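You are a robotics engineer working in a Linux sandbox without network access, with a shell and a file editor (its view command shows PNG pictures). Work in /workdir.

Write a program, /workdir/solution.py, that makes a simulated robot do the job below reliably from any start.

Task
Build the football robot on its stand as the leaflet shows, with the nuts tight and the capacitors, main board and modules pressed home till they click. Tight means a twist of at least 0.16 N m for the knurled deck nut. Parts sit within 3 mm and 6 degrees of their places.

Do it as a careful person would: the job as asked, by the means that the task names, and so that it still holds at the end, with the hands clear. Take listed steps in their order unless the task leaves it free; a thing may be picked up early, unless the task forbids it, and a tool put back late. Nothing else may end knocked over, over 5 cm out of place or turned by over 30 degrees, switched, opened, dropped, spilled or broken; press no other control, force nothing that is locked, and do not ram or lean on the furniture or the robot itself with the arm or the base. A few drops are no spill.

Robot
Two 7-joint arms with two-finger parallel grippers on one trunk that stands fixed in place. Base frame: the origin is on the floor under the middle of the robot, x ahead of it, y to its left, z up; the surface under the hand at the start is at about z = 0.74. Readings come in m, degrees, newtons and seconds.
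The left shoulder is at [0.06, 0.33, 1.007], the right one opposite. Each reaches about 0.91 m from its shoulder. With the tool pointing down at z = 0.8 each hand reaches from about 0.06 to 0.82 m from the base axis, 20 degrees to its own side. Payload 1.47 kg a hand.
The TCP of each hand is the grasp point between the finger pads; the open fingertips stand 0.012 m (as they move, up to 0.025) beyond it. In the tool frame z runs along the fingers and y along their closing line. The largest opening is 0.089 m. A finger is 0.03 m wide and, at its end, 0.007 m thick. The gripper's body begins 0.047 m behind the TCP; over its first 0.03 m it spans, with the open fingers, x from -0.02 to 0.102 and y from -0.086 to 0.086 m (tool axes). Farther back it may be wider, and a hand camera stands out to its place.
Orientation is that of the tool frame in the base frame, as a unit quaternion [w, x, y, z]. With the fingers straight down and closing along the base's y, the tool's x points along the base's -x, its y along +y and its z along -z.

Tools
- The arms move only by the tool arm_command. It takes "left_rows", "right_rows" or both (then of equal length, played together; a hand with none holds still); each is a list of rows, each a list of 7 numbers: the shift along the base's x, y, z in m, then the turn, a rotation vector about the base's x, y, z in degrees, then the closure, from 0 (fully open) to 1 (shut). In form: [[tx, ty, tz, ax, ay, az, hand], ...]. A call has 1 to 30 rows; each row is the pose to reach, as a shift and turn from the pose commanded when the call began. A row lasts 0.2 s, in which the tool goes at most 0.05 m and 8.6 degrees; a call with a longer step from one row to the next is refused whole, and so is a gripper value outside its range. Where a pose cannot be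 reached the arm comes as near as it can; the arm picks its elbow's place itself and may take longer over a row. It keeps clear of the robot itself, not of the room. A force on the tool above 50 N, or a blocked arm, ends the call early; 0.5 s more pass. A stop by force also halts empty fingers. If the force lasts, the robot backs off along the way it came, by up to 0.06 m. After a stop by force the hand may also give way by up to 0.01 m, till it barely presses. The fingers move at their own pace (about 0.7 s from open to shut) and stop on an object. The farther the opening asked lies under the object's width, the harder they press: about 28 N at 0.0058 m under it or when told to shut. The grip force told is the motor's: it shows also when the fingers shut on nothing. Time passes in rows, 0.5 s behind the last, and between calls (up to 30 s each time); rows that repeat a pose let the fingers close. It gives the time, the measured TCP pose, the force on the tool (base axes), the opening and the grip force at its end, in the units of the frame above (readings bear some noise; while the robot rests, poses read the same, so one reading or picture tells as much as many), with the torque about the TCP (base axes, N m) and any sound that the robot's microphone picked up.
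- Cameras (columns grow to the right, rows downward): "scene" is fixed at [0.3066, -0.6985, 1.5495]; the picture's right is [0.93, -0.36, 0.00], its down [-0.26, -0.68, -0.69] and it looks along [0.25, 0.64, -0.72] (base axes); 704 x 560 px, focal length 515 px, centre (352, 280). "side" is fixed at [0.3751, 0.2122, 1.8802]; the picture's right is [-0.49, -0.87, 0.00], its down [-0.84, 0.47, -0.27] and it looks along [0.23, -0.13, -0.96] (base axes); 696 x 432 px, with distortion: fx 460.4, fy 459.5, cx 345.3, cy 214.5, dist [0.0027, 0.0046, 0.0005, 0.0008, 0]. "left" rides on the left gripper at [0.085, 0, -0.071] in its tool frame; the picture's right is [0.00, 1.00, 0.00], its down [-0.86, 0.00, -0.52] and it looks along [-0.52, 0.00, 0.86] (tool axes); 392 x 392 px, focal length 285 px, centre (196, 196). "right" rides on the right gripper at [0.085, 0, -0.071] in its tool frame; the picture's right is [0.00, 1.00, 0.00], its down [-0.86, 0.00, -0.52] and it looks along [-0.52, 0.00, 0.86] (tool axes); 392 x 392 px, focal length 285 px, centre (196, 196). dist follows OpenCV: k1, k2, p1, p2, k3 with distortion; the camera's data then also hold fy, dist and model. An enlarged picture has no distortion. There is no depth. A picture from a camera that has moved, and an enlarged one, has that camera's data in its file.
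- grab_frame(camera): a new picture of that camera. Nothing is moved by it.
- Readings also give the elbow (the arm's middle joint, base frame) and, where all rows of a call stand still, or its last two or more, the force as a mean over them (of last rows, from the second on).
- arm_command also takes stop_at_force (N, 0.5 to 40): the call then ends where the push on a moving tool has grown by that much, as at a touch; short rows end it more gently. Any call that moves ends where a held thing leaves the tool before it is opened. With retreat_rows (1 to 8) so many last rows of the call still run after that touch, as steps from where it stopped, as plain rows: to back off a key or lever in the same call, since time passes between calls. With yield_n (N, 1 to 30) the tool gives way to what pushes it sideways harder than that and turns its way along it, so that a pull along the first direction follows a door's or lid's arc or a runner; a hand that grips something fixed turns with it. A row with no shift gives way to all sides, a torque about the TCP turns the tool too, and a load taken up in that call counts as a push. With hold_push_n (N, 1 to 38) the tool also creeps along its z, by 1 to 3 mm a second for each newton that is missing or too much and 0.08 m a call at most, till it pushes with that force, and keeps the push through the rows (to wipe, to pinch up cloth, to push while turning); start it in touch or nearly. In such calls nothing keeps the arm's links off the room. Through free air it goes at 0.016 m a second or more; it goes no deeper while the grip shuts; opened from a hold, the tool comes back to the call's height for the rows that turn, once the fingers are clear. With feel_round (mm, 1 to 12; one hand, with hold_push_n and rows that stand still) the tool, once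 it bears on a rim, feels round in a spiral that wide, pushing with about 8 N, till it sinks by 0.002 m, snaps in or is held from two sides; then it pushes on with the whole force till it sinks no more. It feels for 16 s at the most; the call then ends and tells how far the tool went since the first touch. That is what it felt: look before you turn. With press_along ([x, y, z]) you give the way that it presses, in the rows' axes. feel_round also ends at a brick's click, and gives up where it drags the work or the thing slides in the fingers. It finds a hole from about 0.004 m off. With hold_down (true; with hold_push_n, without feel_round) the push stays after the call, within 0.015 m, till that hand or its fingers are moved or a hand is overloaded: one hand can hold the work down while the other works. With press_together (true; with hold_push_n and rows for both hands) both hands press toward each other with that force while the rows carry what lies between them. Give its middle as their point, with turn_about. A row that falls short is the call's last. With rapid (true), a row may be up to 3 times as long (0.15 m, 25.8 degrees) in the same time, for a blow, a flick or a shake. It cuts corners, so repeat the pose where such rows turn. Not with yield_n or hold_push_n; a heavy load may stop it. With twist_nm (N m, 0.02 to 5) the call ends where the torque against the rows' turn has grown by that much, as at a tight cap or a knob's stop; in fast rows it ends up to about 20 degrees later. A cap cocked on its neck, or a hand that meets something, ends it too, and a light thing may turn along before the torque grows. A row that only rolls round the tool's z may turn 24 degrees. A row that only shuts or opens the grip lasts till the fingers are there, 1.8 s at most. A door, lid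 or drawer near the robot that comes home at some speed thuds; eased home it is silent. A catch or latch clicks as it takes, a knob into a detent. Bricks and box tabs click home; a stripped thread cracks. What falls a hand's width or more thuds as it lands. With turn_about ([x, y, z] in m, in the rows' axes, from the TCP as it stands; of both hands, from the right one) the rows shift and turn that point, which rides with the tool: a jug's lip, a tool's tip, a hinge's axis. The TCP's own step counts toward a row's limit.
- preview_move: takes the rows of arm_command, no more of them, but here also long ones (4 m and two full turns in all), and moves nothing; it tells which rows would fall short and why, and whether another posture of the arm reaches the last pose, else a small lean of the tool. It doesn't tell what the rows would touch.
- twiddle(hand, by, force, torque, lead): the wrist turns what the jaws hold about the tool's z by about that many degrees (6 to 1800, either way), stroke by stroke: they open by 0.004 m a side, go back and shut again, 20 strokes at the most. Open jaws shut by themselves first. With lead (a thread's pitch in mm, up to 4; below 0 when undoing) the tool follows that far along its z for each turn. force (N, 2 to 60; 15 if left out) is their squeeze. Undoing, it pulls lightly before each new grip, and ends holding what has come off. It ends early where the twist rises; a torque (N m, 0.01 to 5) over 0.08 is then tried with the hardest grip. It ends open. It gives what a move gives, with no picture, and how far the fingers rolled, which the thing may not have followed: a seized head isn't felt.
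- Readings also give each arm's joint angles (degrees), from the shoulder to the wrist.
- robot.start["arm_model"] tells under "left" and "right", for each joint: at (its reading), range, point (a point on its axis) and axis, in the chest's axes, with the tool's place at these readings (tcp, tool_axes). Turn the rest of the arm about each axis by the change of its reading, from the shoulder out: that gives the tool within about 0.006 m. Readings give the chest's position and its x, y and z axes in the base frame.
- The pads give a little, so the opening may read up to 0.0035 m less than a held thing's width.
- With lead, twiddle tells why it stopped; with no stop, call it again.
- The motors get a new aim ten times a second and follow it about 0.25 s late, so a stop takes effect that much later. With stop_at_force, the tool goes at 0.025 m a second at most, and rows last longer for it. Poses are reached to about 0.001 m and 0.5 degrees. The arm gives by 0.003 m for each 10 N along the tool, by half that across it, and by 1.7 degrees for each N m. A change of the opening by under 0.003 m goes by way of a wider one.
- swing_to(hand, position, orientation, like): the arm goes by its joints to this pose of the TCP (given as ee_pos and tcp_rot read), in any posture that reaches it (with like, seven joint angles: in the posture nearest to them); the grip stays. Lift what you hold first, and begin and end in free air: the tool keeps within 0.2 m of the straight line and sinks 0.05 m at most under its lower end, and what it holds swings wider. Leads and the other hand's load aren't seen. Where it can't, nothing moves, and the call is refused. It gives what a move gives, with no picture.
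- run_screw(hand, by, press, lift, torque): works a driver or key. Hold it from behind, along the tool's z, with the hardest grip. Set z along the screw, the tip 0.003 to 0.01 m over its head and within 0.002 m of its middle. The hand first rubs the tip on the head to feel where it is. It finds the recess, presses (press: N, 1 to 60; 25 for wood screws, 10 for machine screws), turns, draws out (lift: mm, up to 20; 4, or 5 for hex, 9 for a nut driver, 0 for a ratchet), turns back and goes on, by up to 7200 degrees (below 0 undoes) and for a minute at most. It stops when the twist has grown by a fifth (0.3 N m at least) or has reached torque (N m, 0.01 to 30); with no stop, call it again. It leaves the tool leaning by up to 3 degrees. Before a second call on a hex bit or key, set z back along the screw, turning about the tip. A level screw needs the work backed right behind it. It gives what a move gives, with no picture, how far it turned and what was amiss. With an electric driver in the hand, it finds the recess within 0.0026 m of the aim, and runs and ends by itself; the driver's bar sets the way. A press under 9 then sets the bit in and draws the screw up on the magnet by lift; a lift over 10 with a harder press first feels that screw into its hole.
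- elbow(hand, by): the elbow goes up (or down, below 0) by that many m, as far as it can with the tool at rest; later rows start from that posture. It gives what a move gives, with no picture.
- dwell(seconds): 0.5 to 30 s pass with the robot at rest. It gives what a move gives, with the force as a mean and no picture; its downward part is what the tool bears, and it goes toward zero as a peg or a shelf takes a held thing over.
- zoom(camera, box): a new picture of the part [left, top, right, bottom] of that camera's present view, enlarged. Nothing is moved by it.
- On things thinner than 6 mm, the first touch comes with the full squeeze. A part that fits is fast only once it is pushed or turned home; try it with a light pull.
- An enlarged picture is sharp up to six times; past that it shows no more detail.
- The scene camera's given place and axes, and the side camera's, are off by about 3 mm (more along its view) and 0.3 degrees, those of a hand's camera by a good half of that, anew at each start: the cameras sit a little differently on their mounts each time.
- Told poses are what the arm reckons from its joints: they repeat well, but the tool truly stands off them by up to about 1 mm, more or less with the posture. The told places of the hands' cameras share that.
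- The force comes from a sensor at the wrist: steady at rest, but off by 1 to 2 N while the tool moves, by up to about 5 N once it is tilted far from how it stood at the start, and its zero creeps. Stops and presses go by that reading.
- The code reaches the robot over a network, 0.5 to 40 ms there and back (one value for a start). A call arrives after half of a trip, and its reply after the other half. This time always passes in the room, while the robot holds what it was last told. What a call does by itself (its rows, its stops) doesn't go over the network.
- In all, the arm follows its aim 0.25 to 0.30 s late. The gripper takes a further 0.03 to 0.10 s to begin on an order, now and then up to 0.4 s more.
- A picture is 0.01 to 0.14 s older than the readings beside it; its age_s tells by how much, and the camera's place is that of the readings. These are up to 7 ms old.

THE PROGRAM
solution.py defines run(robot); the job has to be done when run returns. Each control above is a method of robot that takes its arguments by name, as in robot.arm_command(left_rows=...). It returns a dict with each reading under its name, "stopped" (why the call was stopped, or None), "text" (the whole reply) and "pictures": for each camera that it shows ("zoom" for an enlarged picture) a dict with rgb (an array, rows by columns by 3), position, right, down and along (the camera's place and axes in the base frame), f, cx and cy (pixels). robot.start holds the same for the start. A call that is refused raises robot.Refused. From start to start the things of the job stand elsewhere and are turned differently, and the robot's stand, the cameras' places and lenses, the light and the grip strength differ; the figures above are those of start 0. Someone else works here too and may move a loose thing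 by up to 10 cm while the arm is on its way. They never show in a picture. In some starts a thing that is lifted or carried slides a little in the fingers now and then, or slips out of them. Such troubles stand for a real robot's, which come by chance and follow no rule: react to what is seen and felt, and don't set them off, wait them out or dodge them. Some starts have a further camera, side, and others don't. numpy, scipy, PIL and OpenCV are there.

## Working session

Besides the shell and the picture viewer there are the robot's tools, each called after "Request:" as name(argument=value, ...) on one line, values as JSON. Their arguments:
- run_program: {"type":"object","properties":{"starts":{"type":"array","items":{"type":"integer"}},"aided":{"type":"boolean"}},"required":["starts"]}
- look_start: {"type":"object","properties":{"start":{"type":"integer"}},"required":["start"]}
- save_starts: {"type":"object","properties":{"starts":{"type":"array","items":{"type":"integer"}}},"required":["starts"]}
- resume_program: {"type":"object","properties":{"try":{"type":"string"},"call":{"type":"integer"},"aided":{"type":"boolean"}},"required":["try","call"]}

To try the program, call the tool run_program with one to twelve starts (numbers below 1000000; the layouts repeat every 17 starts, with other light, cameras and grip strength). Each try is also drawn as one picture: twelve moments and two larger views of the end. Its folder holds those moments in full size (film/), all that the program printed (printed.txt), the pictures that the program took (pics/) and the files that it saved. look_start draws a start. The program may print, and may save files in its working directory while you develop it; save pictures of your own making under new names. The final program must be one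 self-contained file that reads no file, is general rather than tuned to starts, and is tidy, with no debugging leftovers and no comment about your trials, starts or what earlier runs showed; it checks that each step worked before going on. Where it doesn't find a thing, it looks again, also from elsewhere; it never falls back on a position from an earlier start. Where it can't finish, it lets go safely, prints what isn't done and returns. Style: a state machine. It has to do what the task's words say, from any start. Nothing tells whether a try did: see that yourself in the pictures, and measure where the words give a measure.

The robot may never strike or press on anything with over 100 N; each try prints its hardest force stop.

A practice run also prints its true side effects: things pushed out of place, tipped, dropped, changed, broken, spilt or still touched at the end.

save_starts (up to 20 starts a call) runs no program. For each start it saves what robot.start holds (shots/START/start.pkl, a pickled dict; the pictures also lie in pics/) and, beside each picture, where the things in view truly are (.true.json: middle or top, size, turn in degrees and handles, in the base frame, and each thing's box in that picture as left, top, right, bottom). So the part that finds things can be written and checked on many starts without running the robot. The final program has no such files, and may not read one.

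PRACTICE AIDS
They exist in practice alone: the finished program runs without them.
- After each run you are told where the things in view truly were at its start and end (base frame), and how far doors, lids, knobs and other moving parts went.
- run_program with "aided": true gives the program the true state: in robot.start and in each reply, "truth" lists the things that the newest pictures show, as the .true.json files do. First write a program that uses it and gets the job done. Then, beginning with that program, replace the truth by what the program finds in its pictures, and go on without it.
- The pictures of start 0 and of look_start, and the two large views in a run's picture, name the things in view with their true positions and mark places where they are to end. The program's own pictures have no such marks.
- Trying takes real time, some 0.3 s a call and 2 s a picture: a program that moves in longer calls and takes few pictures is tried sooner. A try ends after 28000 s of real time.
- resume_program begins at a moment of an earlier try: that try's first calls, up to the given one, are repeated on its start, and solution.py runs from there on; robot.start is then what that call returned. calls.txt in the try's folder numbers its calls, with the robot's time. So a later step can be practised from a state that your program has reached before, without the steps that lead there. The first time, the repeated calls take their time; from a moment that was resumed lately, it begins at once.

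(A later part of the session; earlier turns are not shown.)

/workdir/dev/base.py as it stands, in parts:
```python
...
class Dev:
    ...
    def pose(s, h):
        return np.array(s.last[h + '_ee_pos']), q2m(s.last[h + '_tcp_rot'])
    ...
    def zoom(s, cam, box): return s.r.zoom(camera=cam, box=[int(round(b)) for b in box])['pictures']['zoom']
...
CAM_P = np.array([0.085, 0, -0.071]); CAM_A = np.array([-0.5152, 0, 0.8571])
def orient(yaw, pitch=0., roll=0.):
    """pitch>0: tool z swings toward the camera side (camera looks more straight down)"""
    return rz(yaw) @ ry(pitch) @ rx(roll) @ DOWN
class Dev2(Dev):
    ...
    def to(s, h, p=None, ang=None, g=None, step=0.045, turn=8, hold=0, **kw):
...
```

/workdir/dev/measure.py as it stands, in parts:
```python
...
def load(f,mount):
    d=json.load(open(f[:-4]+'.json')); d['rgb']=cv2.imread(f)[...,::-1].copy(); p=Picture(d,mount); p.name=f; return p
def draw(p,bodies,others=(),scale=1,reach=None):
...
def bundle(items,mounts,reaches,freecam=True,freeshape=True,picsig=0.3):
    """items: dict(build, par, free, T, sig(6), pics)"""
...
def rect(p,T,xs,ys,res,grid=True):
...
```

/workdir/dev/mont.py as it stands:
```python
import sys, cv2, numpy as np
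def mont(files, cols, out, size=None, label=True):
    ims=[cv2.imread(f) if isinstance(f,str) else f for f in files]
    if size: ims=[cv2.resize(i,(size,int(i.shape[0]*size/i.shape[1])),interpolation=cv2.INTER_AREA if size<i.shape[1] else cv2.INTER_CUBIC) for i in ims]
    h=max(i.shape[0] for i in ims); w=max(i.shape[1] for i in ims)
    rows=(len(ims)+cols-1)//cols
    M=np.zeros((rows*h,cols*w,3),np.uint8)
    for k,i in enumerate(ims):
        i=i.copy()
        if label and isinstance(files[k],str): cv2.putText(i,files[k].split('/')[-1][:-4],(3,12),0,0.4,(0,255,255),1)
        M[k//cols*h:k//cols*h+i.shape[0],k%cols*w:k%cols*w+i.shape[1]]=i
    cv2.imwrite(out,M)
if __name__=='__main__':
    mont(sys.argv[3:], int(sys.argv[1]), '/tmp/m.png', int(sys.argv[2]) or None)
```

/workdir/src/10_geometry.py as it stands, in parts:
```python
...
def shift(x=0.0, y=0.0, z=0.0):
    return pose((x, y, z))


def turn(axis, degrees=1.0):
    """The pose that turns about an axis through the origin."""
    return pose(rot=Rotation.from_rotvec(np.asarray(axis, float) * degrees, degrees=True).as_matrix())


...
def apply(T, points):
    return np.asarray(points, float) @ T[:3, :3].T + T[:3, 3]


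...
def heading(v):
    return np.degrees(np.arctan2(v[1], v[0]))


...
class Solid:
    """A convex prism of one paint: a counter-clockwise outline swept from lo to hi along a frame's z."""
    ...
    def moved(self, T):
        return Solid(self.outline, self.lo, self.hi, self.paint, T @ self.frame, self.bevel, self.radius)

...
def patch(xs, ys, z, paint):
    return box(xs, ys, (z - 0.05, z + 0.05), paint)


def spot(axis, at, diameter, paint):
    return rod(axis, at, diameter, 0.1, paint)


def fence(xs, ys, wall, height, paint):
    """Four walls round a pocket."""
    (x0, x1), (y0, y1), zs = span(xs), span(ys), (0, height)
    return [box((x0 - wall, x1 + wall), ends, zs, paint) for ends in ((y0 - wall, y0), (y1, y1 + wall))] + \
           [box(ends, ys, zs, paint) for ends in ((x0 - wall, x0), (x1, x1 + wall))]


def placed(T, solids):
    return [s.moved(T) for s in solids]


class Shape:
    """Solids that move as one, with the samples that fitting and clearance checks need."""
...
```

View /tmp/m.png

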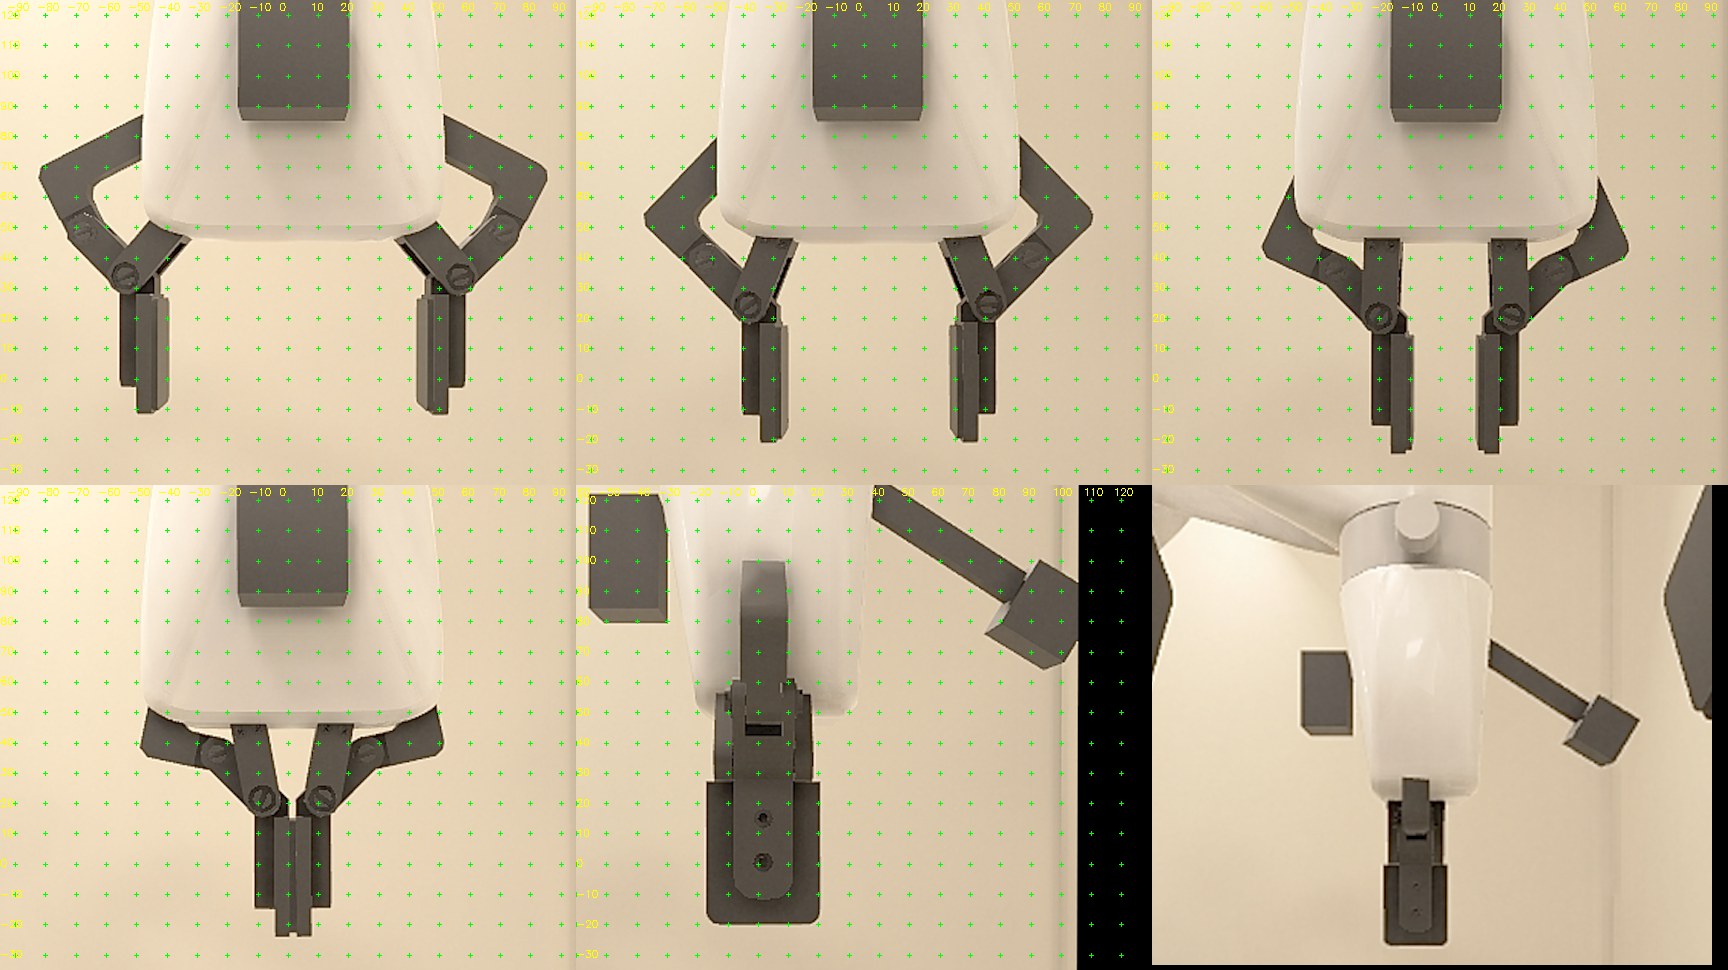

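```bash
cd /workdir
head -c 400 runs/004_start13/printed.txt; echo
cat > src/20_models.py <<'EOF'
# ---------------------------------------------------------------- the things of the job
# Each part is modelled as it sits in the finished robot: x to the right, y to the back, z up from its foot.

TABLE = 740.0
CHASSIS_TOP = 27.3
DECK_LEVEL, DECK_THICK = 58.0, 2.5
POSTS, POST_HEIGHT = ((0, 25), (76, 10), (-76, 10)), 73.0
WHEELS = [turn(Z, a - 90) @ shift(58.15) for a in (136, -136, 59, -59)]


def ring(x, y):
    outer, inner = arc(14.9, 15, 375, 13), arc(11.9, 15, 375, 13)
    return [Solid([inner[k], outer[k], outer[k + 1], inner[k + 1]], 0, 8.2, "black", shift(x, y)) for k in range(12)]


def chassis_solids():
    plate = [(44.7, -70), (79.5, -11), (72.9, 31.2), (28.2, 74.5)]
    solids = [Solid(plate + [(-x, y) for x, y in plate[::-1]], -3, 0, "metal")]
    solids += [Solid(np.r_[arc(87.5, a, b, 6), arc(74, b, a, 2)], -3, 0, "metal")
               for a, b in ((-9.5, 24.5), (68, 112), (155.5, 189.5))]
    solids += ring(34, 2) + ring(-34, 2)
    solids += fence(27.6, (-42.9, 8.9), 2.5, 6.8, "orange") + fence(37.2, (57.9, 79.1), 2.2, 16, "orange")
    solids += [rod(Z, (x, y, 0), 5.9, (0, POST_HEIGHT), "metal", 0.5) for x, y in POSTS]
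    pins = [(32, -60, 0), (-32, -60, 0)] + [apply(T, (0, y, 0)) for T in WHEELS for y in (12, -12)]
    solids += [rod(Z, pin, 4, (0, 7.2), "metal", 0.8) for pin in pins]
    return solids + [box(210, 210, (-CHASSIS_TOP, 8 - CHASSIS_TOP), "wood", 1)]


def drive_solids():
    solids = [box((-12, 14.7), 38, (0, 8), "metal"), box((12.1, 14.7), 38, (8, 56.1), "metal", 0.5),
              box((9.3, 12.1), 36.6, (17, 55), "green", 0.4), rod(X, (0, 0, 36), 35.6, (-7.9, 9.3), "black", 0.8),
              spot(-X, (-7.9, 0, 36), 12.6, "metal"), rod(X, (0, 0, 21.2), 37.5, (15.7, 19.7), "black"),
              rod(X, (0, 0, 21.2), 53.6, (19.7, 28.5), "metal", 0.5)]
    solids += [spot(way * Z, (0, y, 4 + 4 * way), 4.9, "black") for y in (12, -12) for way in (1, -1)]
    roller = rod(Y, (24.1, 0, 23), 10.6, 2.8, "black", 1)
    return solids + [roller.moved(shift(z=21.2) @ turn(X, k * 360 / 21)) for k in range(21)]


def module_solids(wide, deep, paint):
    return [box(wide + 0.2, deep + 0.2, (0, 7), paint), box(wide, deep, (7, 16), paint, 0.6), patch(16, 6, 16, "white")]


def deck_solids():
    return [Solid(arc(87.5, -53.1, 233.1, 48), 0, DECK_THICK, "metal"), box(39.8, (-34.8, -20.9), (DECK_THICK, 13), "black"),
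            patch(37.8, (57.6, 79.4), DECK_THICK, "table")] + [spot(Z, (x, y, DECK_THICK), 7.4, "table") for x, y in POSTS]


CHASSIS = Shape(chassis_solids(), 2.5)
DRIVE = Shape(drive_solids())
DECK = Shape(deck_solids(), 3)
SOLENOID = Shape([box(25.5, 50, (0, 2), "metal", 0.4), box(25.5, (-25, -22.5), (0, 27.8), "metal", 0.5),
                  box(25.5, (22.5, 25), (0, 27.8), "metal", 0.5), rod(Y, (0, 0, 14.9), 24.7, 45, "orange"),
                  rod(Y, (0, 0, 14.9), 7.9, (-42, -25), "metal"), box(34, (-44.6, -42), (7.7, 20.2), "metal", 0.5)])
DRIBBLER = Shape([box(75.9, 16, (42.2, 54), "blue", 1.4), box((26, 38), 16, (0, 42.2), "blue", 0.3),
                  box((-38, -26), 16, (0, 42.2), "blue", 0.3), rod(X, (0, 0, 30.8), 12.8, 52, "orange"),
                  spot(Z, (32, 0, 54.3), 4.4, "metal"), spot(Z, (-32, 0, 54.3), 4.4, "metal")])
CAPACITOR = Shape([rod(Z, (0, 0, 0), 22, (0, 50), "black", 1.4), spot(Z, (0, 0, 50), 17.1, "metal"),
                   rod(Z, (0, 0, 0), 22.2, (29.7, 35.8), "yellow")], 1.5)
SLEEVE = Shape([rod(Z, (0, 0, 0), 12.9, (0, 58), "red", 0.5), spot(Z, (0, 0, 58), 6.8, "black"),
                spot(-Z, (0, 0, 0), 6.8, "black")], 1.5)
NUT = Shape([rod(Z, (0, 0, 0), 22.6, (0, 13.6), "yellow"), spot(Z, (0, 0, 13.6), 6.5, "black"),
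             spot(-Z, (0, 0, 0), 6.5, "black")], 1.5)
BOARD = Shape([box(99.9, 56, (11.8, 13.9), "green"), box(22.1, 22.1, (13.9, 30.2), "metal"),
               box((-39, -27), 17.9, (13.9, 19.5), "blue", 0.3), box((25.5, 40.5), 14.9, (13.9, 19.5), "red", 0.3),
               patch((19.9, 46.1), 32.2, 13.9, "white"), patch((-46.1, -19.9), 32.2, 13.9, "white"),
               box(72.9, (-23.5, -18.1), (13.9, 17.3), "black")]
              + [rod(Z, (x, y, 0), 5, (0, 11.8), "yellow") for x in (45, -45) for y in (23, -23)], 2.5)
GYRO = Shape(module_solids(22.8, 22.8, "red"), 1.5)
RADIO = Shape(module_solids(19.8, 25.8, "blue"), 1.5)
BATTERY = Shape([box(34.6, 18.4, (0, 95), "black", 2.5), box(15, 8.4, (95, 109), "yellow", 1),
                 box((-9, 11), (-9.3, -9.2), (5, 51), "white"), box((10, 17.5), 18.6, (82, 95.1), "teal", 2.5),
                 box((-17.4, -17.3), 13, (22, 86), "metal"), box((17.3, 17.4), 13, (22, 81), "metal")], 2.5)


# ---------------------------------------------------------------- the hand

FULL_OPENING = 89.0
HAND_CAMERA = pose((85, 0, -71), np.array([Y, (-0.8571, 0, -0.5152), (-0.5152, 0, 0.8571)]).T)


def tip_depth(opening):
    """How far the fingertips stand beyond the TCP."""
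    return np.sqrt(57 ** 2 - (opening / 2 - 8.5) ** 2) - 32.2


@functools.lru_cache(None)
def fingers(opening):
    """Both fingers with their links, in the tool frame."""
    y, z = opening / 2, tip_depth(opening)
    link = [(y + 3, z - 37), (y - 2, z - 72), (y + 25, z - 100), (y + 50 - y / 5, z - 64 - y / 3), (y + 17, z - 40)]
    one = [box(30, (y, y + 7), (z - 38, z), "finger"), box(17, (y + 7, y + 13), (z - 40, z - 8), "finger"),
           Solid(link, -14, 14, "finger", pose(rot=np.array([Y, Z, X]).T))]
    return Shape(one + placed(turn(Z, 180), one), 4)


PALM = Shape([box(54, 102, (-110, -46), "finger"), box(76, 102, (-170, -110), "finger"),
              rod(Z, (0, 0, 0), 100, (-300, -170), "finger"), box((-57, -27), 34, (-124, -77), "finger")]
             + placed(HAND_CAMERA, [box(28, 26, (-27, 0), "finger"), box(14, (0, 80), (-21, -7), "finger")]), 6)


EOF
cat dev/base.py > solution.py; cat >> solution.py <<'EOF'
import json
def run(robot):
    d = Dev2(robot); tr=[]
    def keep(r):
        for t in r.get('truth',[]):
            if not any(o['name']==t['name'] and o['centre']==t['centre'] for o in tr): tr.append(t)
    d.to('left', [0.3,0.5,1.1], (90,0))
    for h,s in (('right',-1),('left',1)):
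        for y in (0.575,0.41,0.245,0.08):
            R=orient(90*s,20); r=d.to(h,np.array([0.57,y*s,1.2])-R@CAM_P,(90*s,20),hold=1)
            keep(robot.zoom(camera=h,box=[0,0,236,236])); keep(robot.zoom(camera=h,box=[156,0,392,236]))
        if h=='right':
            keep(robot.start); P=np.array([0.55,-0.1,0.95]); 
            d.to(h,P,(-90,0))
            if robot.start['right_ee_pos'][0]==0.4403:
              for st in [0,0.0002,0.0002,0.0002,0.0005,-0.0005,-0.0002,-0.0002,0.001,-0.001,0.003,0,0]:
                r=robot.arm_command(right_rows=[[st,0,0,0,0,0,0]]*2); print(st,np.round((np.array(r['right_ee_pos'])-P)*1000,1),r['right_tcp_rot'],r['right_wrist_force'],r['time'])
              print({k:v for k,v in robot.preview_move(right_rows=[[0.1,0,0,0,0,0,0]]).items() if k!='truth'})
            d.to(h,[0.3,-0.5,1.1],(-90,0))
    json.dump(tr,open('truth.json','w'))
EOF
```

```text
{'stopped': None, 'text': 'left hand would fall short: row 2, 3 (row 2: joint 1 at its end (1 is at the shoulder); short by 0.278 m and 0.0 degrees; another posture of the arm reaches the last pose)', 'left hand would fall short': 'row 2, 3 (row 2: joint 1 at its end (1 is at the shoulder); short by 0.278 m and 0.0 degrees; another posture of the arm reaches the last pose)', 'truth': [{'name': 'dr
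```

Request:
run_program(starts=[0,1,2,4,5,7], aided=true)

```text
start 0: the program ran to its end; ended at 36 s after 41 calls; force stops 0; side effects: none; picture: runs/007_start0/film.png
truly, at the start (base frame, m): drive unit middle [0.79, 0.404, 0.759], turned 60.0 degrees; drive unit middle [0.433, 0.415, 0.759], turned 88.0 degrees; drive unit middle [0.508, 0.041, 0.768], turned 179.0 degrees; drive unit middle [0.411, 0.253, 0.759], turned 127.0 degrees; kicker solenoid middle [0.459, -0.076, 0.754], turned -147.0 degrees; dribbler head middle [0.546, -0.32, 0.767], turned 32.0 degrees; spacer sleeve middle [0.759, -0.188, 0.778], turned -88.0 degrees; spacer sleeve middle [0.76, -0.242, 0.778], turned -88.0 degrees; spacer sleeve middle [0.762, -0.297, 0.778], turned -88.0 degrees; deck plate middle [0.654, 0.169, 0.747], turned -101.0 degrees; battery pack middle [0.671, -0.446, 0.795], turned -90.0 degrees; kicker capacitor middle [0.486, -0.452, 0.765], turned -101.0 degrees; kicker capacitor middle [0.648, -0.176, 0.765], turned -56.0 degrees; knurled deck nut middle [0.598, -0.424, 0.747], turned 134.0 degrees; knurled deck nut middle [0.593, -0.196, 0.747], turned 66.0 degrees; knurled deck nut middle [0.495, -0.148, 0.747], turned -116.0 degrees
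truly, at the end (base frame, m): drive unit middle [0.79, 0.404, 0.759], turned 60.0 degrees; drive unit middle [0.433, 0.415, 0.759], turned 88.0 degrees; drive unit middle [0.508, 0.041, 0.768], turned 179.0 degrees; drive unit middle [0.411, 0.253, 0.759], turned 127.0 degrees; kicker solenoid middle [0.459, -0.076, 0.754], turned -147.0 degrees; dribbler head middle [0.546, -0.32, 0.767], turned 32.0 degrees; spacer sleeve middle [0.759, -0.188, 0.778], turned -88.0 degrees; spacer sleeve middle [0.76, -0.242, 0.778], turned -88.0 degrees; spacer sleeve middle [0.762, -0.297, 0.778], turned -88.0 degrees; deck plate middle [0.654, 0.169, 0.747], turned -101.0 degrees; battery pack middle [0.671, -0.446, 0.795], turned -90.0 degrees; kicker capacitor middle [0.486, -0.452, 0.765], turned -101.0 degrees; kicker capacitor middle [0.648, -0.176, 0.765], turned -56.0 degrees; knurled deck nut middle [0.598, -0.424, 0.747], turned 134.0 degrees; knurled deck nut middle [0.593, -0.196, 0.747], turned 66.0 degrees; knurled deck nut middle [0.495, -0.148, 0.747], turned -116.0 degrees
short right [ 0.57  -0.631  1.104] [-90.  20.   0.] [0.02  3.572] [-26.3, 51.3, -50.8, 22.8, 56.9, 126.2, -130.9]
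0 [ 0.2 -0.4  0.2] [0.001, 0.708, 0.707, 0.001] [-0.1, -0.4, 0.1] 13.9
0.0002 [ 0.2 -0.4  0.2] [0.001, 0.708, 0.707, 0.001] [0.0, -0.2, 0.2] 14.9
0.0002 [ 0.2 -0.4  0.2] [0.001, 0.708, 0.707, 0.001] [-0.2, -0.3, -0.1] 15.8
0.0002 [ 0.2 -0.4  0.2] [0.001, 0.708, 0.707, 0.001] [0.1, -0.4, -0.2] 16.7
0.0005 [ 1.1 -0.5  0.2] [0.001, 0.708, 0.707, 0.001] [-0.1, -0.4, 0.1] 17.7
-0.0005 [ 0.2 -0.3  0.3] [0.001, 0.708, 0.706, 0.001] [0.0, -0.4, 0.1] 18.6
-0.0002 [ 0.2 -0.2  0.3] [0.001, 0.708, 0.706, 0.001] [0.1, -0.3, -0.1] 19.5
-0.0002 [ 0.2 -0.2  0.3] [0.001, 0.708, 0.706, 0.001] [0.1, -0.3, -0.2] 20.5
0.001 [ 1.2 -0.2  0.1] [0.001, 0.708, 0.706, 0.001] [0.0, -0.1, 0.2] 21.4
-0.001 [ 0.3 -0.1  0.3] [0.001, 0.708, 0.706, 0.001] [0.1, -0.2, 0.0] 22.3
0.003 [2.8 0.2 0.4] [0.001, 0.708, 0.707, 0.001] [-0.1, 0.0, -0.1] 23.3
0 [2.7 0.  0.3] [0.001, 0.708, 0.706, 0.001] [0.2, 0.3, -0.1] 24.2
0 [2.7 0.  0.3] [0.001, 0.708, 0.706, 0.001] [0.3, 0.0, -0.2] 25.1
{'stopped': None, 'text': 'every row is in reach', 'every row is in reach': '', 'pictures': {}}
short left [0.57  0.631 1.104] [90. 20.  0.] [0.012 1.087] [-31.5, 50.9, -36.8, 19.7, 47.0, 124.5, -125.7]

start 1: the program ran to its end; ended at 29 s after 28 calls; force stops 0; side effects: none; picture: runs/007_start1/film.png
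truly, at the start (base frame, m): drive unit middle [0.311, 0.337, 0.759], turned -121.0 degrees; drive unit middle [0.344, 0.287, 0.759], turned 81.0 degrees; drive unit middle [0.318, -0.1, 0.759], turned -152.0 degrees; drive unit middle [0.311, 0.071, 0.759], turned -122.0 degrees; kicker solenoid middle [0.441, -0.409, 0.754], turned 27.0 degrees; dribbler head middle [0.479, -0.296, 0.767], turned -107.0 degrees; spacer sleeve middle [0.588, -0.258, 0.778], turned -77.0 degrees; spacer sleeve middle [0.6, -0.312, 0.778], turned -77.0 degrees; spacer sleeve middle [0.612, -0.365, 0.778], turned -77.0 degrees; deck plate middle [0.594, 0.121, 0.747], turned -136.0 degrees; battery pack middle [0.749, -0.459, 0.757], turned 16.0 degrees; kicker capacitor middle [0.342, -0.17, 0.765], turned 176.0 degrees; kicker capacitor middle [0.688, -0.579, 0.765], turned 49.0 degrees; knurled deck nut middle [0.694, -0.223, 0.747], turned 83.0 degrees; knurled deck nut middle [0.75, -0.4, 0.747], turned -133.0 degrees; knurled deck nut middle [0.368, -0.499, 0.747], turned 43.0 degrees
truly, at the end (base frame, m): drive unit middle [0.311, 0.337, 0.759], turned -121.0 degrees; drive unit middle [0.344, 0.287, 0.759], turned 81.0 degrees; drive unit middle [0.318, -0.1, 0.759], turned -152.0 degrees; drive unit middle [0.311, 0.071, 0.759], turned -122.0 degrees; kicker solenoid middle [0.441, -0.409, 0.754], turned 27.0 degrees; dribbler head middle [0.479, -0.296, 0.767], turned -107.0 degrees; spacer sleeve middle [0.588, -0.258, 0.778], turned -77.0 degrees; spacer sleeve middle [0.6, -0.312, 0.778], turned -77.0 degrees; spacer sleeve middle [0.612, -0.365, 0.778], turned -77.0 degrees; deck plate middle [0.594, 0.121, 0.747], turned -136.0 degrees; battery pack middle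 [0.749, -0.459, 0.757], turned 16.0 degrees; kicker capacitor middle [0.342, -0.17, 0.765], turned 176.0 degrees; kicker capacitor middle [0.688, -0.579, 0.765], turned 49.0 degrees; knurled deck nut middle [0.694, -0.223, 0.747], turned 83.0 degrees; knurled deck nut middle [0.75, -0.4, 0.747], turned -133.0 degrees; knurled deck nut middle [0.368, -0.499, 0.747], turned 43.0 degrees
short right [ 0.57  -0.631  1.104] [-90.  20.   0.] [0.006 3.792] [-42.4, 49.7, 20.2, 21.5, 2.9, 118.5, -113.0]
short left [0.57  0.631 1.104] [90. 20.  0.] [0.015 1.038] [-30.1, 46.6, -28.6, 27.2, 37.3, 121.2, -127.0]

start 2: the program ran to its end; ended at 24 s after 27 calls; force stops 0; side effects: none; picture: runs/007_start2/film.png
truly, at the start (base frame, m): drive unit middle [0.398, 0.517, 0.763], turned 121.0 degrees; drive unit middle [0.437, 0.041, 0.763], turned 147.0 degrees; drive unit middle [0.432, 0.399, 0.766], turned -178.0 degrees; drive unit middle [0.417, 0.185, 0.759], turned -49.0 degrees; kicker solenoid middle [0.47, -0.131, 0.754], turned 117.0 degrees; dribbler head middle [0.439, -0.421, 0.767], turned -71.0 degrees; spacer sleeve middle [0.643, -0.135, 0.778], turned -91.0 degrees; spacer sleeve middle [0.642, -0.19, 0.778], turned -91.0 degrees; spacer sleeve middle [0.641, -0.244, 0.778], turned -91.0 degrees; deck plate middle [0.619, 0.256, 0.747], turned -99.0 degrees; battery pack middle [0.816, -0.232, 0.795], turned -68.0 degrees; kicker capacitor middle [0.562, -0.102, 0.765], turned -70.0 degrees; kicker capacitor middle [0.489, -0.424, 0.765], turned 163.0 degrees; knurled deck nut middle [0.566, -0.464, 0.747], turned 30.0 degrees; knurled deck nut middle [0.715, -0.364, 0.747], turned 5.0 degrees; knurled deck nut middle [0.577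, -0.297, 0.747], turned -165.0 degrees
truly, at the end (base frame, m): drive unit middle [0.398, 0.517, 0.763], turned 121.0 degrees; drive unit middle [0.437, 0.041, 0.763], turned 147.0 degrees; drive unit middle [0.432, 0.399, 0.766], turned -178.0 degrees; drive unit middle [0.417, 0.185, 0.759], turned -49.0 degrees; kicker solenoid middle [0.47, -0.131, 0.754], turned 117.0 degrees; dribbler head middle [0.439, -0.421, 0.767], turned -71.0 degrees; spacer sleeve middle [0.643, -0.135, 0.778], turned -91.0 degrees; spacer sleeve middle [0.642, -0.19, 0.778], turned -91.0 degrees; spacer sleeve middle [0.641, -0.244, 0.778], turned -91.0 degrees; deck plate middle [0.619, 0.256, 0.747], turned -99.0 degrees; battery pack middle [0.816, -0.232, 0.795], turned -68.0 degrees; kicker capacitor middle [0.562, -0.102, 0.765], turned -70.0 degrees; kicker capacitor middle [0.489, -0.424, 0.765], turned 163.0 degrees; knurled deck nut middle [0.566, -0.464, 0.747], turned 30.0 degrees; knurled deck nut middle [0.715, -0.364, 0.747], turned 5.0 degrees; knurled deck nut middle [0.577, -0.297, 0.747], turned -165.0 degrees
short right [ 0.57  -0.631  1.104] [-90.  20.   0.] [0.02  3.656] [-28.5, 50.8, -42.9, 21.2, 51.0, 125.8, -129.5]
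short left [0.57  0.631 1.104] [90. 20.  0.] [0.013 1.142] [-31.1, 49.5, -32.4, 22.2, 42.1, 123.3, -126.5]

start 4: the program ran to its end; ended at 24 s after 27 calls; force stops 0; side effects: none; picture: runs/007_start4/film.png
truly, at the start (base frame, m): drive unit middle [0.578, 0.446, 0.759], turned 3.0 degrees; drive unit middle [0.382, 0.342, 0.759], turned 96.0 degrees; drive unit middle [0.452, -0.006, 0.77], turned 136.0 degrees; drive unit middle [0.551, 0.211, 0.759], turned -80.0 degrees; kicker solenoid middle [0.485, -0.214, 0.754], turned 121.0 degrees; dribbler head middle [0.472, -0.311, 0.767], turned -20.0 degrees; spacer sleeve middle [0.698, -0.218, 0.778], turned -90.0 degrees; spacer sleeve middle [0.698, -0.273, 0.778], turned -90.0 degrees; spacer sleeve middle [0.697, -0.328, 0.778], turned -90.0 degrees; deck plate middle [0.71, 0.209, 0.747], turned 75.0 degrees; battery pack middle [0.609, -0.349, 0.795], turned -60.0 degrees; kicker capacitor middle [0.388, -0.308, 0.765], turned -76.0 degrees; kicker capacitor middle [0.436, -0.509, 0.765], turned 47.0 degrees; knurled deck nut middle [0.376, -0.14, 0.747], turned 134.0 degrees; knurled deck nut middle [0.639, -0.223, 0.747], turned -12.0 degrees; knurled deck nut middle [0.826, -0.449, 0.747], turned 71.0 degrees
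truly, at the end (base frame, m): drive unit middle [0.578, 0.446, 0.759], turned 3.0 degrees; drive unit middle [0.382, 0.342, 0.759], turned 96.0 degrees; drive unit middle [0.452, -0.006, 0.77], turned 136.0 degrees; drive unit middle [0.551, 0.211, 0.759], turned -80.0 degrees; kicker solenoid middle [0.485, -0.214, 0.754], turned 121.0 degrees; dribbler head middle [0.472, -0.311, 0.767], turned -20.0 degrees; spacer sleeve middle [0.698, -0.218, 0.778], turned -90.0 degrees; spacer sleeve middle [0.698, -0.273, 0.778], turned -90.0 degrees; spacer sleeve middle [0.697, -0.328, 0.778], turned -90.0 degrees; deck plate middle [0.71, 0.209, 0.747], turned 75.0 degrees; battery pack middle [0.609, -0.349, 0.795], turned -60.0 degrees; kicker capacitor middle [0.388, -0.308, 0.765], turned -76.0 degrees; kicker capacitor middle [0.436, -0.509, 0.765], turned 47.0 degrees; knurled deck nut middle [0.376, -0.14, 0.747], turned 134.0 degrees; knurled deck nut middle [0.639, -0.223, 0.747], turned -12.0 degrees; knurled deck nut middle [0.826, -0.449, 0.747], turned 71.0 degrees
short right [ 0.57  -0.631  1.104] [-90.  20.   0.] [0.022 4.585] [132.9, -54.2, -115.8, 20.4, -34.4, 123.7, -111.6]
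short left [0.57  0.631 1.104] [90. 20.  0.] [0.015 1.038] [-28.7, 48.1, -37.2, 25.8, 44.3, 122.9, -127.6]

start 5: the program ran to its end; ended at 23 s after 27 calls; force stops 0; side effects: none; picture: runs/007_start5/film.png
truly, at the start (base frame, m): drive unit middle [0.462, 0.369, 0.759], turned -96.0 degrees; drive unit middle [0.362, 0.21, 0.759], turned -62.0 degrees; drive unit middle [0.398, 0.151, 0.776], turned -180.0 degrees; drive unit middle [0.342, 0.039, 0.763], turned 150.0 degrees; kicker solenoid middle [0.365, -0.115, 0.754], turned -82.0 degrees; dribbler head middle [0.373, -0.524, 0.767], turned 60.0 degrees; spacer sleeve middle [0.605, -0.26, 0.778], turned -87.0 degrees; spacer sleeve middle [0.608, -0.315, 0.778], turned -87.0 degrees; spacer sleeve middle [0.61, -0.37, 0.778], turned -87.0 degrees; deck plate middle [0.626, 0.153, 0.747], turned -91.0 degrees; battery pack middle [0.622, -0.583, 0.795], turned -6.0 degrees; kicker capacitor middle [0.449, -0.433, 0.765], turned -130.0 degrees; kicker capacitor middle [0.414, -0.34, 0.765], turned 178.0 degrees; knurled deck nut middle [0.492, -0.483, 0.747], turned -20.0 degrees; knurled deck nut middle [0.522, -0.302, 0.747], turned 142.0 degrees; knurled deck nut middle [0.428, -0.389, 0.747], turned -91.0 degrees
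truly, at the end (base frame, m): drive unit middle [0.462, 0.369, 0.759], turned -96.0 degrees; drive unit middle [0.362, 0.21, 0.759], turned -62.0 degrees; drive unit middle [0.398, 0.151, 0.776], turned -180.0 degrees; drive unit middle [0.342, 0.039, 0.763], turned 150.0 degrees; kicker solenoid middle [0.365, -0.115, 0.754], turned -82.0 degrees; dribbler head middle [0.373, -0.524, 0.767], turned 60.0 degrees; spacer sleeve middle [0.605, -0.26, 0.778], turned -87.0 degrees; spacer sleeve middle [0.608, -0.315, 0.778], turned -87.0 degrees; spacer sleeve middle [0.61, -0.37, 0.778], turned -87.0 degrees; deck plate middle [0.626, 0.153, 0.747], turned -91.0 degrees; battery pack middle [0.622, -0.583, 0.795], turned -6.0 degrees; kicker capacitor middle [0.449, -0.433, 0.765], turned -130.0 degrees; kicker capacitor middle [0.414, -0.34, 0.765], turned 178.0 degrees; knurled deck nut middle [0.492, -0.483, 0.747], turned -20.0 degrees; knurled deck nut middle [0.522, -0.302, 0.747], turned 142.0 degrees; knurled deck nut middle [0.428, -0.389, 0.747], turned -91.0 degrees
short right [ 0.57  -0.631  1.104] [-90.  20.   0.] [0.018 3.129] [133.1, -52.7, -127.5, 21.9, -23.8, 121.4, -112.4]
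short left [0.57  0.631 1.104] [90. 20.  0.] [0.015 1.009] [-27.2, 46.9, -38.4, 28.5, 44.2, 122.0, -129.0]

start 7: the program ran to its end; ended at 26 s after 27 calls; force stops 0; side effects: none; picture: runs/007_start7/film.png
truly, at the start (base frame, m): drive unit middle [0.36, 0.263, 0.759], turned 151.0 degrees; drive unit middle [0.44, 0.353, 0.765], turned -177.0 degrees; drive unit middle [0.475, 0.299, 0.776], turned -173.0 degrees; drive unit middle [0.56, -0.177, 0.759], turned -21.0 degrees; kicker solenoid middle [0.54, -0.268, 0.754], turned 22.0 degrees; dribbler head middle [0.44, 0.013, 0.767], turned 41.0 degrees; spacer sleeve middle [0.675, -0.137, 0.778], turned -100.0 degrees; spacer sleeve middle [0.666, -0.191, 0.778], turned -100.0 degrees; spacer sleeve middle [0.656, -0.245, 0.778], turned -100.0 degrees; deck plate middle [0.629, 0.235, 0.747], turned -86.0 degrees; battery pack middle [0.682, -0.499, 0.795], turned -164.0 degrees; kicker capacitor middle [0.845, -0.225, 0.765], turned 101.0 degrees; kicker capacitor middle [0.496, -0.374, 0.765], turned -174.0 degrees; knurled deck nut middle [0.434, -0.206, 0.747], turned 81.0 degrees; knurled deck nut middle [0.4, -0.071, 0.747], turned -153.0 degrees; knurled deck nut middle [0.432, -0.409, 0.747], turned -24.0 degrees
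truly, at the end (base frame, m): drive unit middle [0.36, 0.263, 0.759], turned 151.0 degrees; drive unit middle [0.44, 0.353, 0.765], turned -177.0 degrees; drive unit middle [0.475, 0.299, 0.776], turned -173.0 degrees; drive unit middle [0.56, -0.177, 0.759], turned -21.0 degrees; kicker solenoid middle [0.54, -0.268, 0.754], turned 22.0 degrees; dribbler head middle [0.44, 0.013, 0.767], turned 41.0 degrees; spacer sleeve middle [0.675, -0.137, 0.778], turned -100.0 degrees; spacer sleeve middle [0.666, -0.191, 0.778], turned -100.0 degrees; spacer sleeve middle [0.656, -0.245, 0.778], turned -100.0 degrees; deck plate middle [0.629, 0.235, 0.747], turned -86.0 degrees; battery pack middle [0.682, -0.499, 0.795], turned -164.0 degrees; kicker capacitor middle [0.845, -0.225, 0.765], turned 101.0 degrees; kicker capacitor middle [0.496, -0.374, 0.765], turned -174.0 degrees; knurled deck nut middle [0.434, -0.206, 0.747], turned 81.0 degrees; knurled deck nut middle [0.4, -0.071, 0.747], turned -153.0 degrees; knurled deck nut middle [0.432, -0.409, 0.747], turned -24.0 degrees
short right [ 0.57  -0.631  1.104] [-90.  20.   0.] [0.02  3.945] [133.3, -53.3, -123.7, 20.7, -27.3, 122.5, -112.6]
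short left [0.57  0.631 1.104] [90. 20.  0.] [0.012 0.761] [-34.2, 47.7, -16.0, 23.8, 29.5, 120.8, -123.6]
```

```bash
cd /workdir; ls runs runs/007*
```

```text
runs:
002_start0
003_start0
004_start13
005_start13
006_start13
007_start0
007_start1
007_start2
007_start4
007_start5
007_start7

runs/007_start0:
calls.txt
film
film.png
pics
printed.txt
solution.py
truth.json

runs/007_start1:
calls.txt
film
film.png
pics
printed.txt
solution.py
truth.json

runs/007_start2:
calls.txt
film
film.png
pics
printed.txt
solution.py
truth.json

runs/007_start4:
calls.txt
film
film.png
pics
printed.txt
solution.py
truth.json

runs/007_start5:
calls.txt
film
film.png
pics
printed.txt
solution.py
truth.json

runs/007_start7:
calls.txt
film
film.png
pics
printed.txt
solution.py
truth.json
```

```bash
cd /workdir
ls src dev; python3 dev/mont.py 8 240 $(ls runs/007_start4/pics/*zoom.png) $(ls runs/007_start7/pics/*zoom.png) $(ls runs/007_start1/pics/*zoom.png)
```

```text
dev:
base.py
fit0.py
fit1.py
fit2.py
fit3.py
measure.py
mont.py
ortho.py
shapes0.py
truth.py

src:
10_geometry.py
15_paints.py
20_models.py
30_vision.py
```

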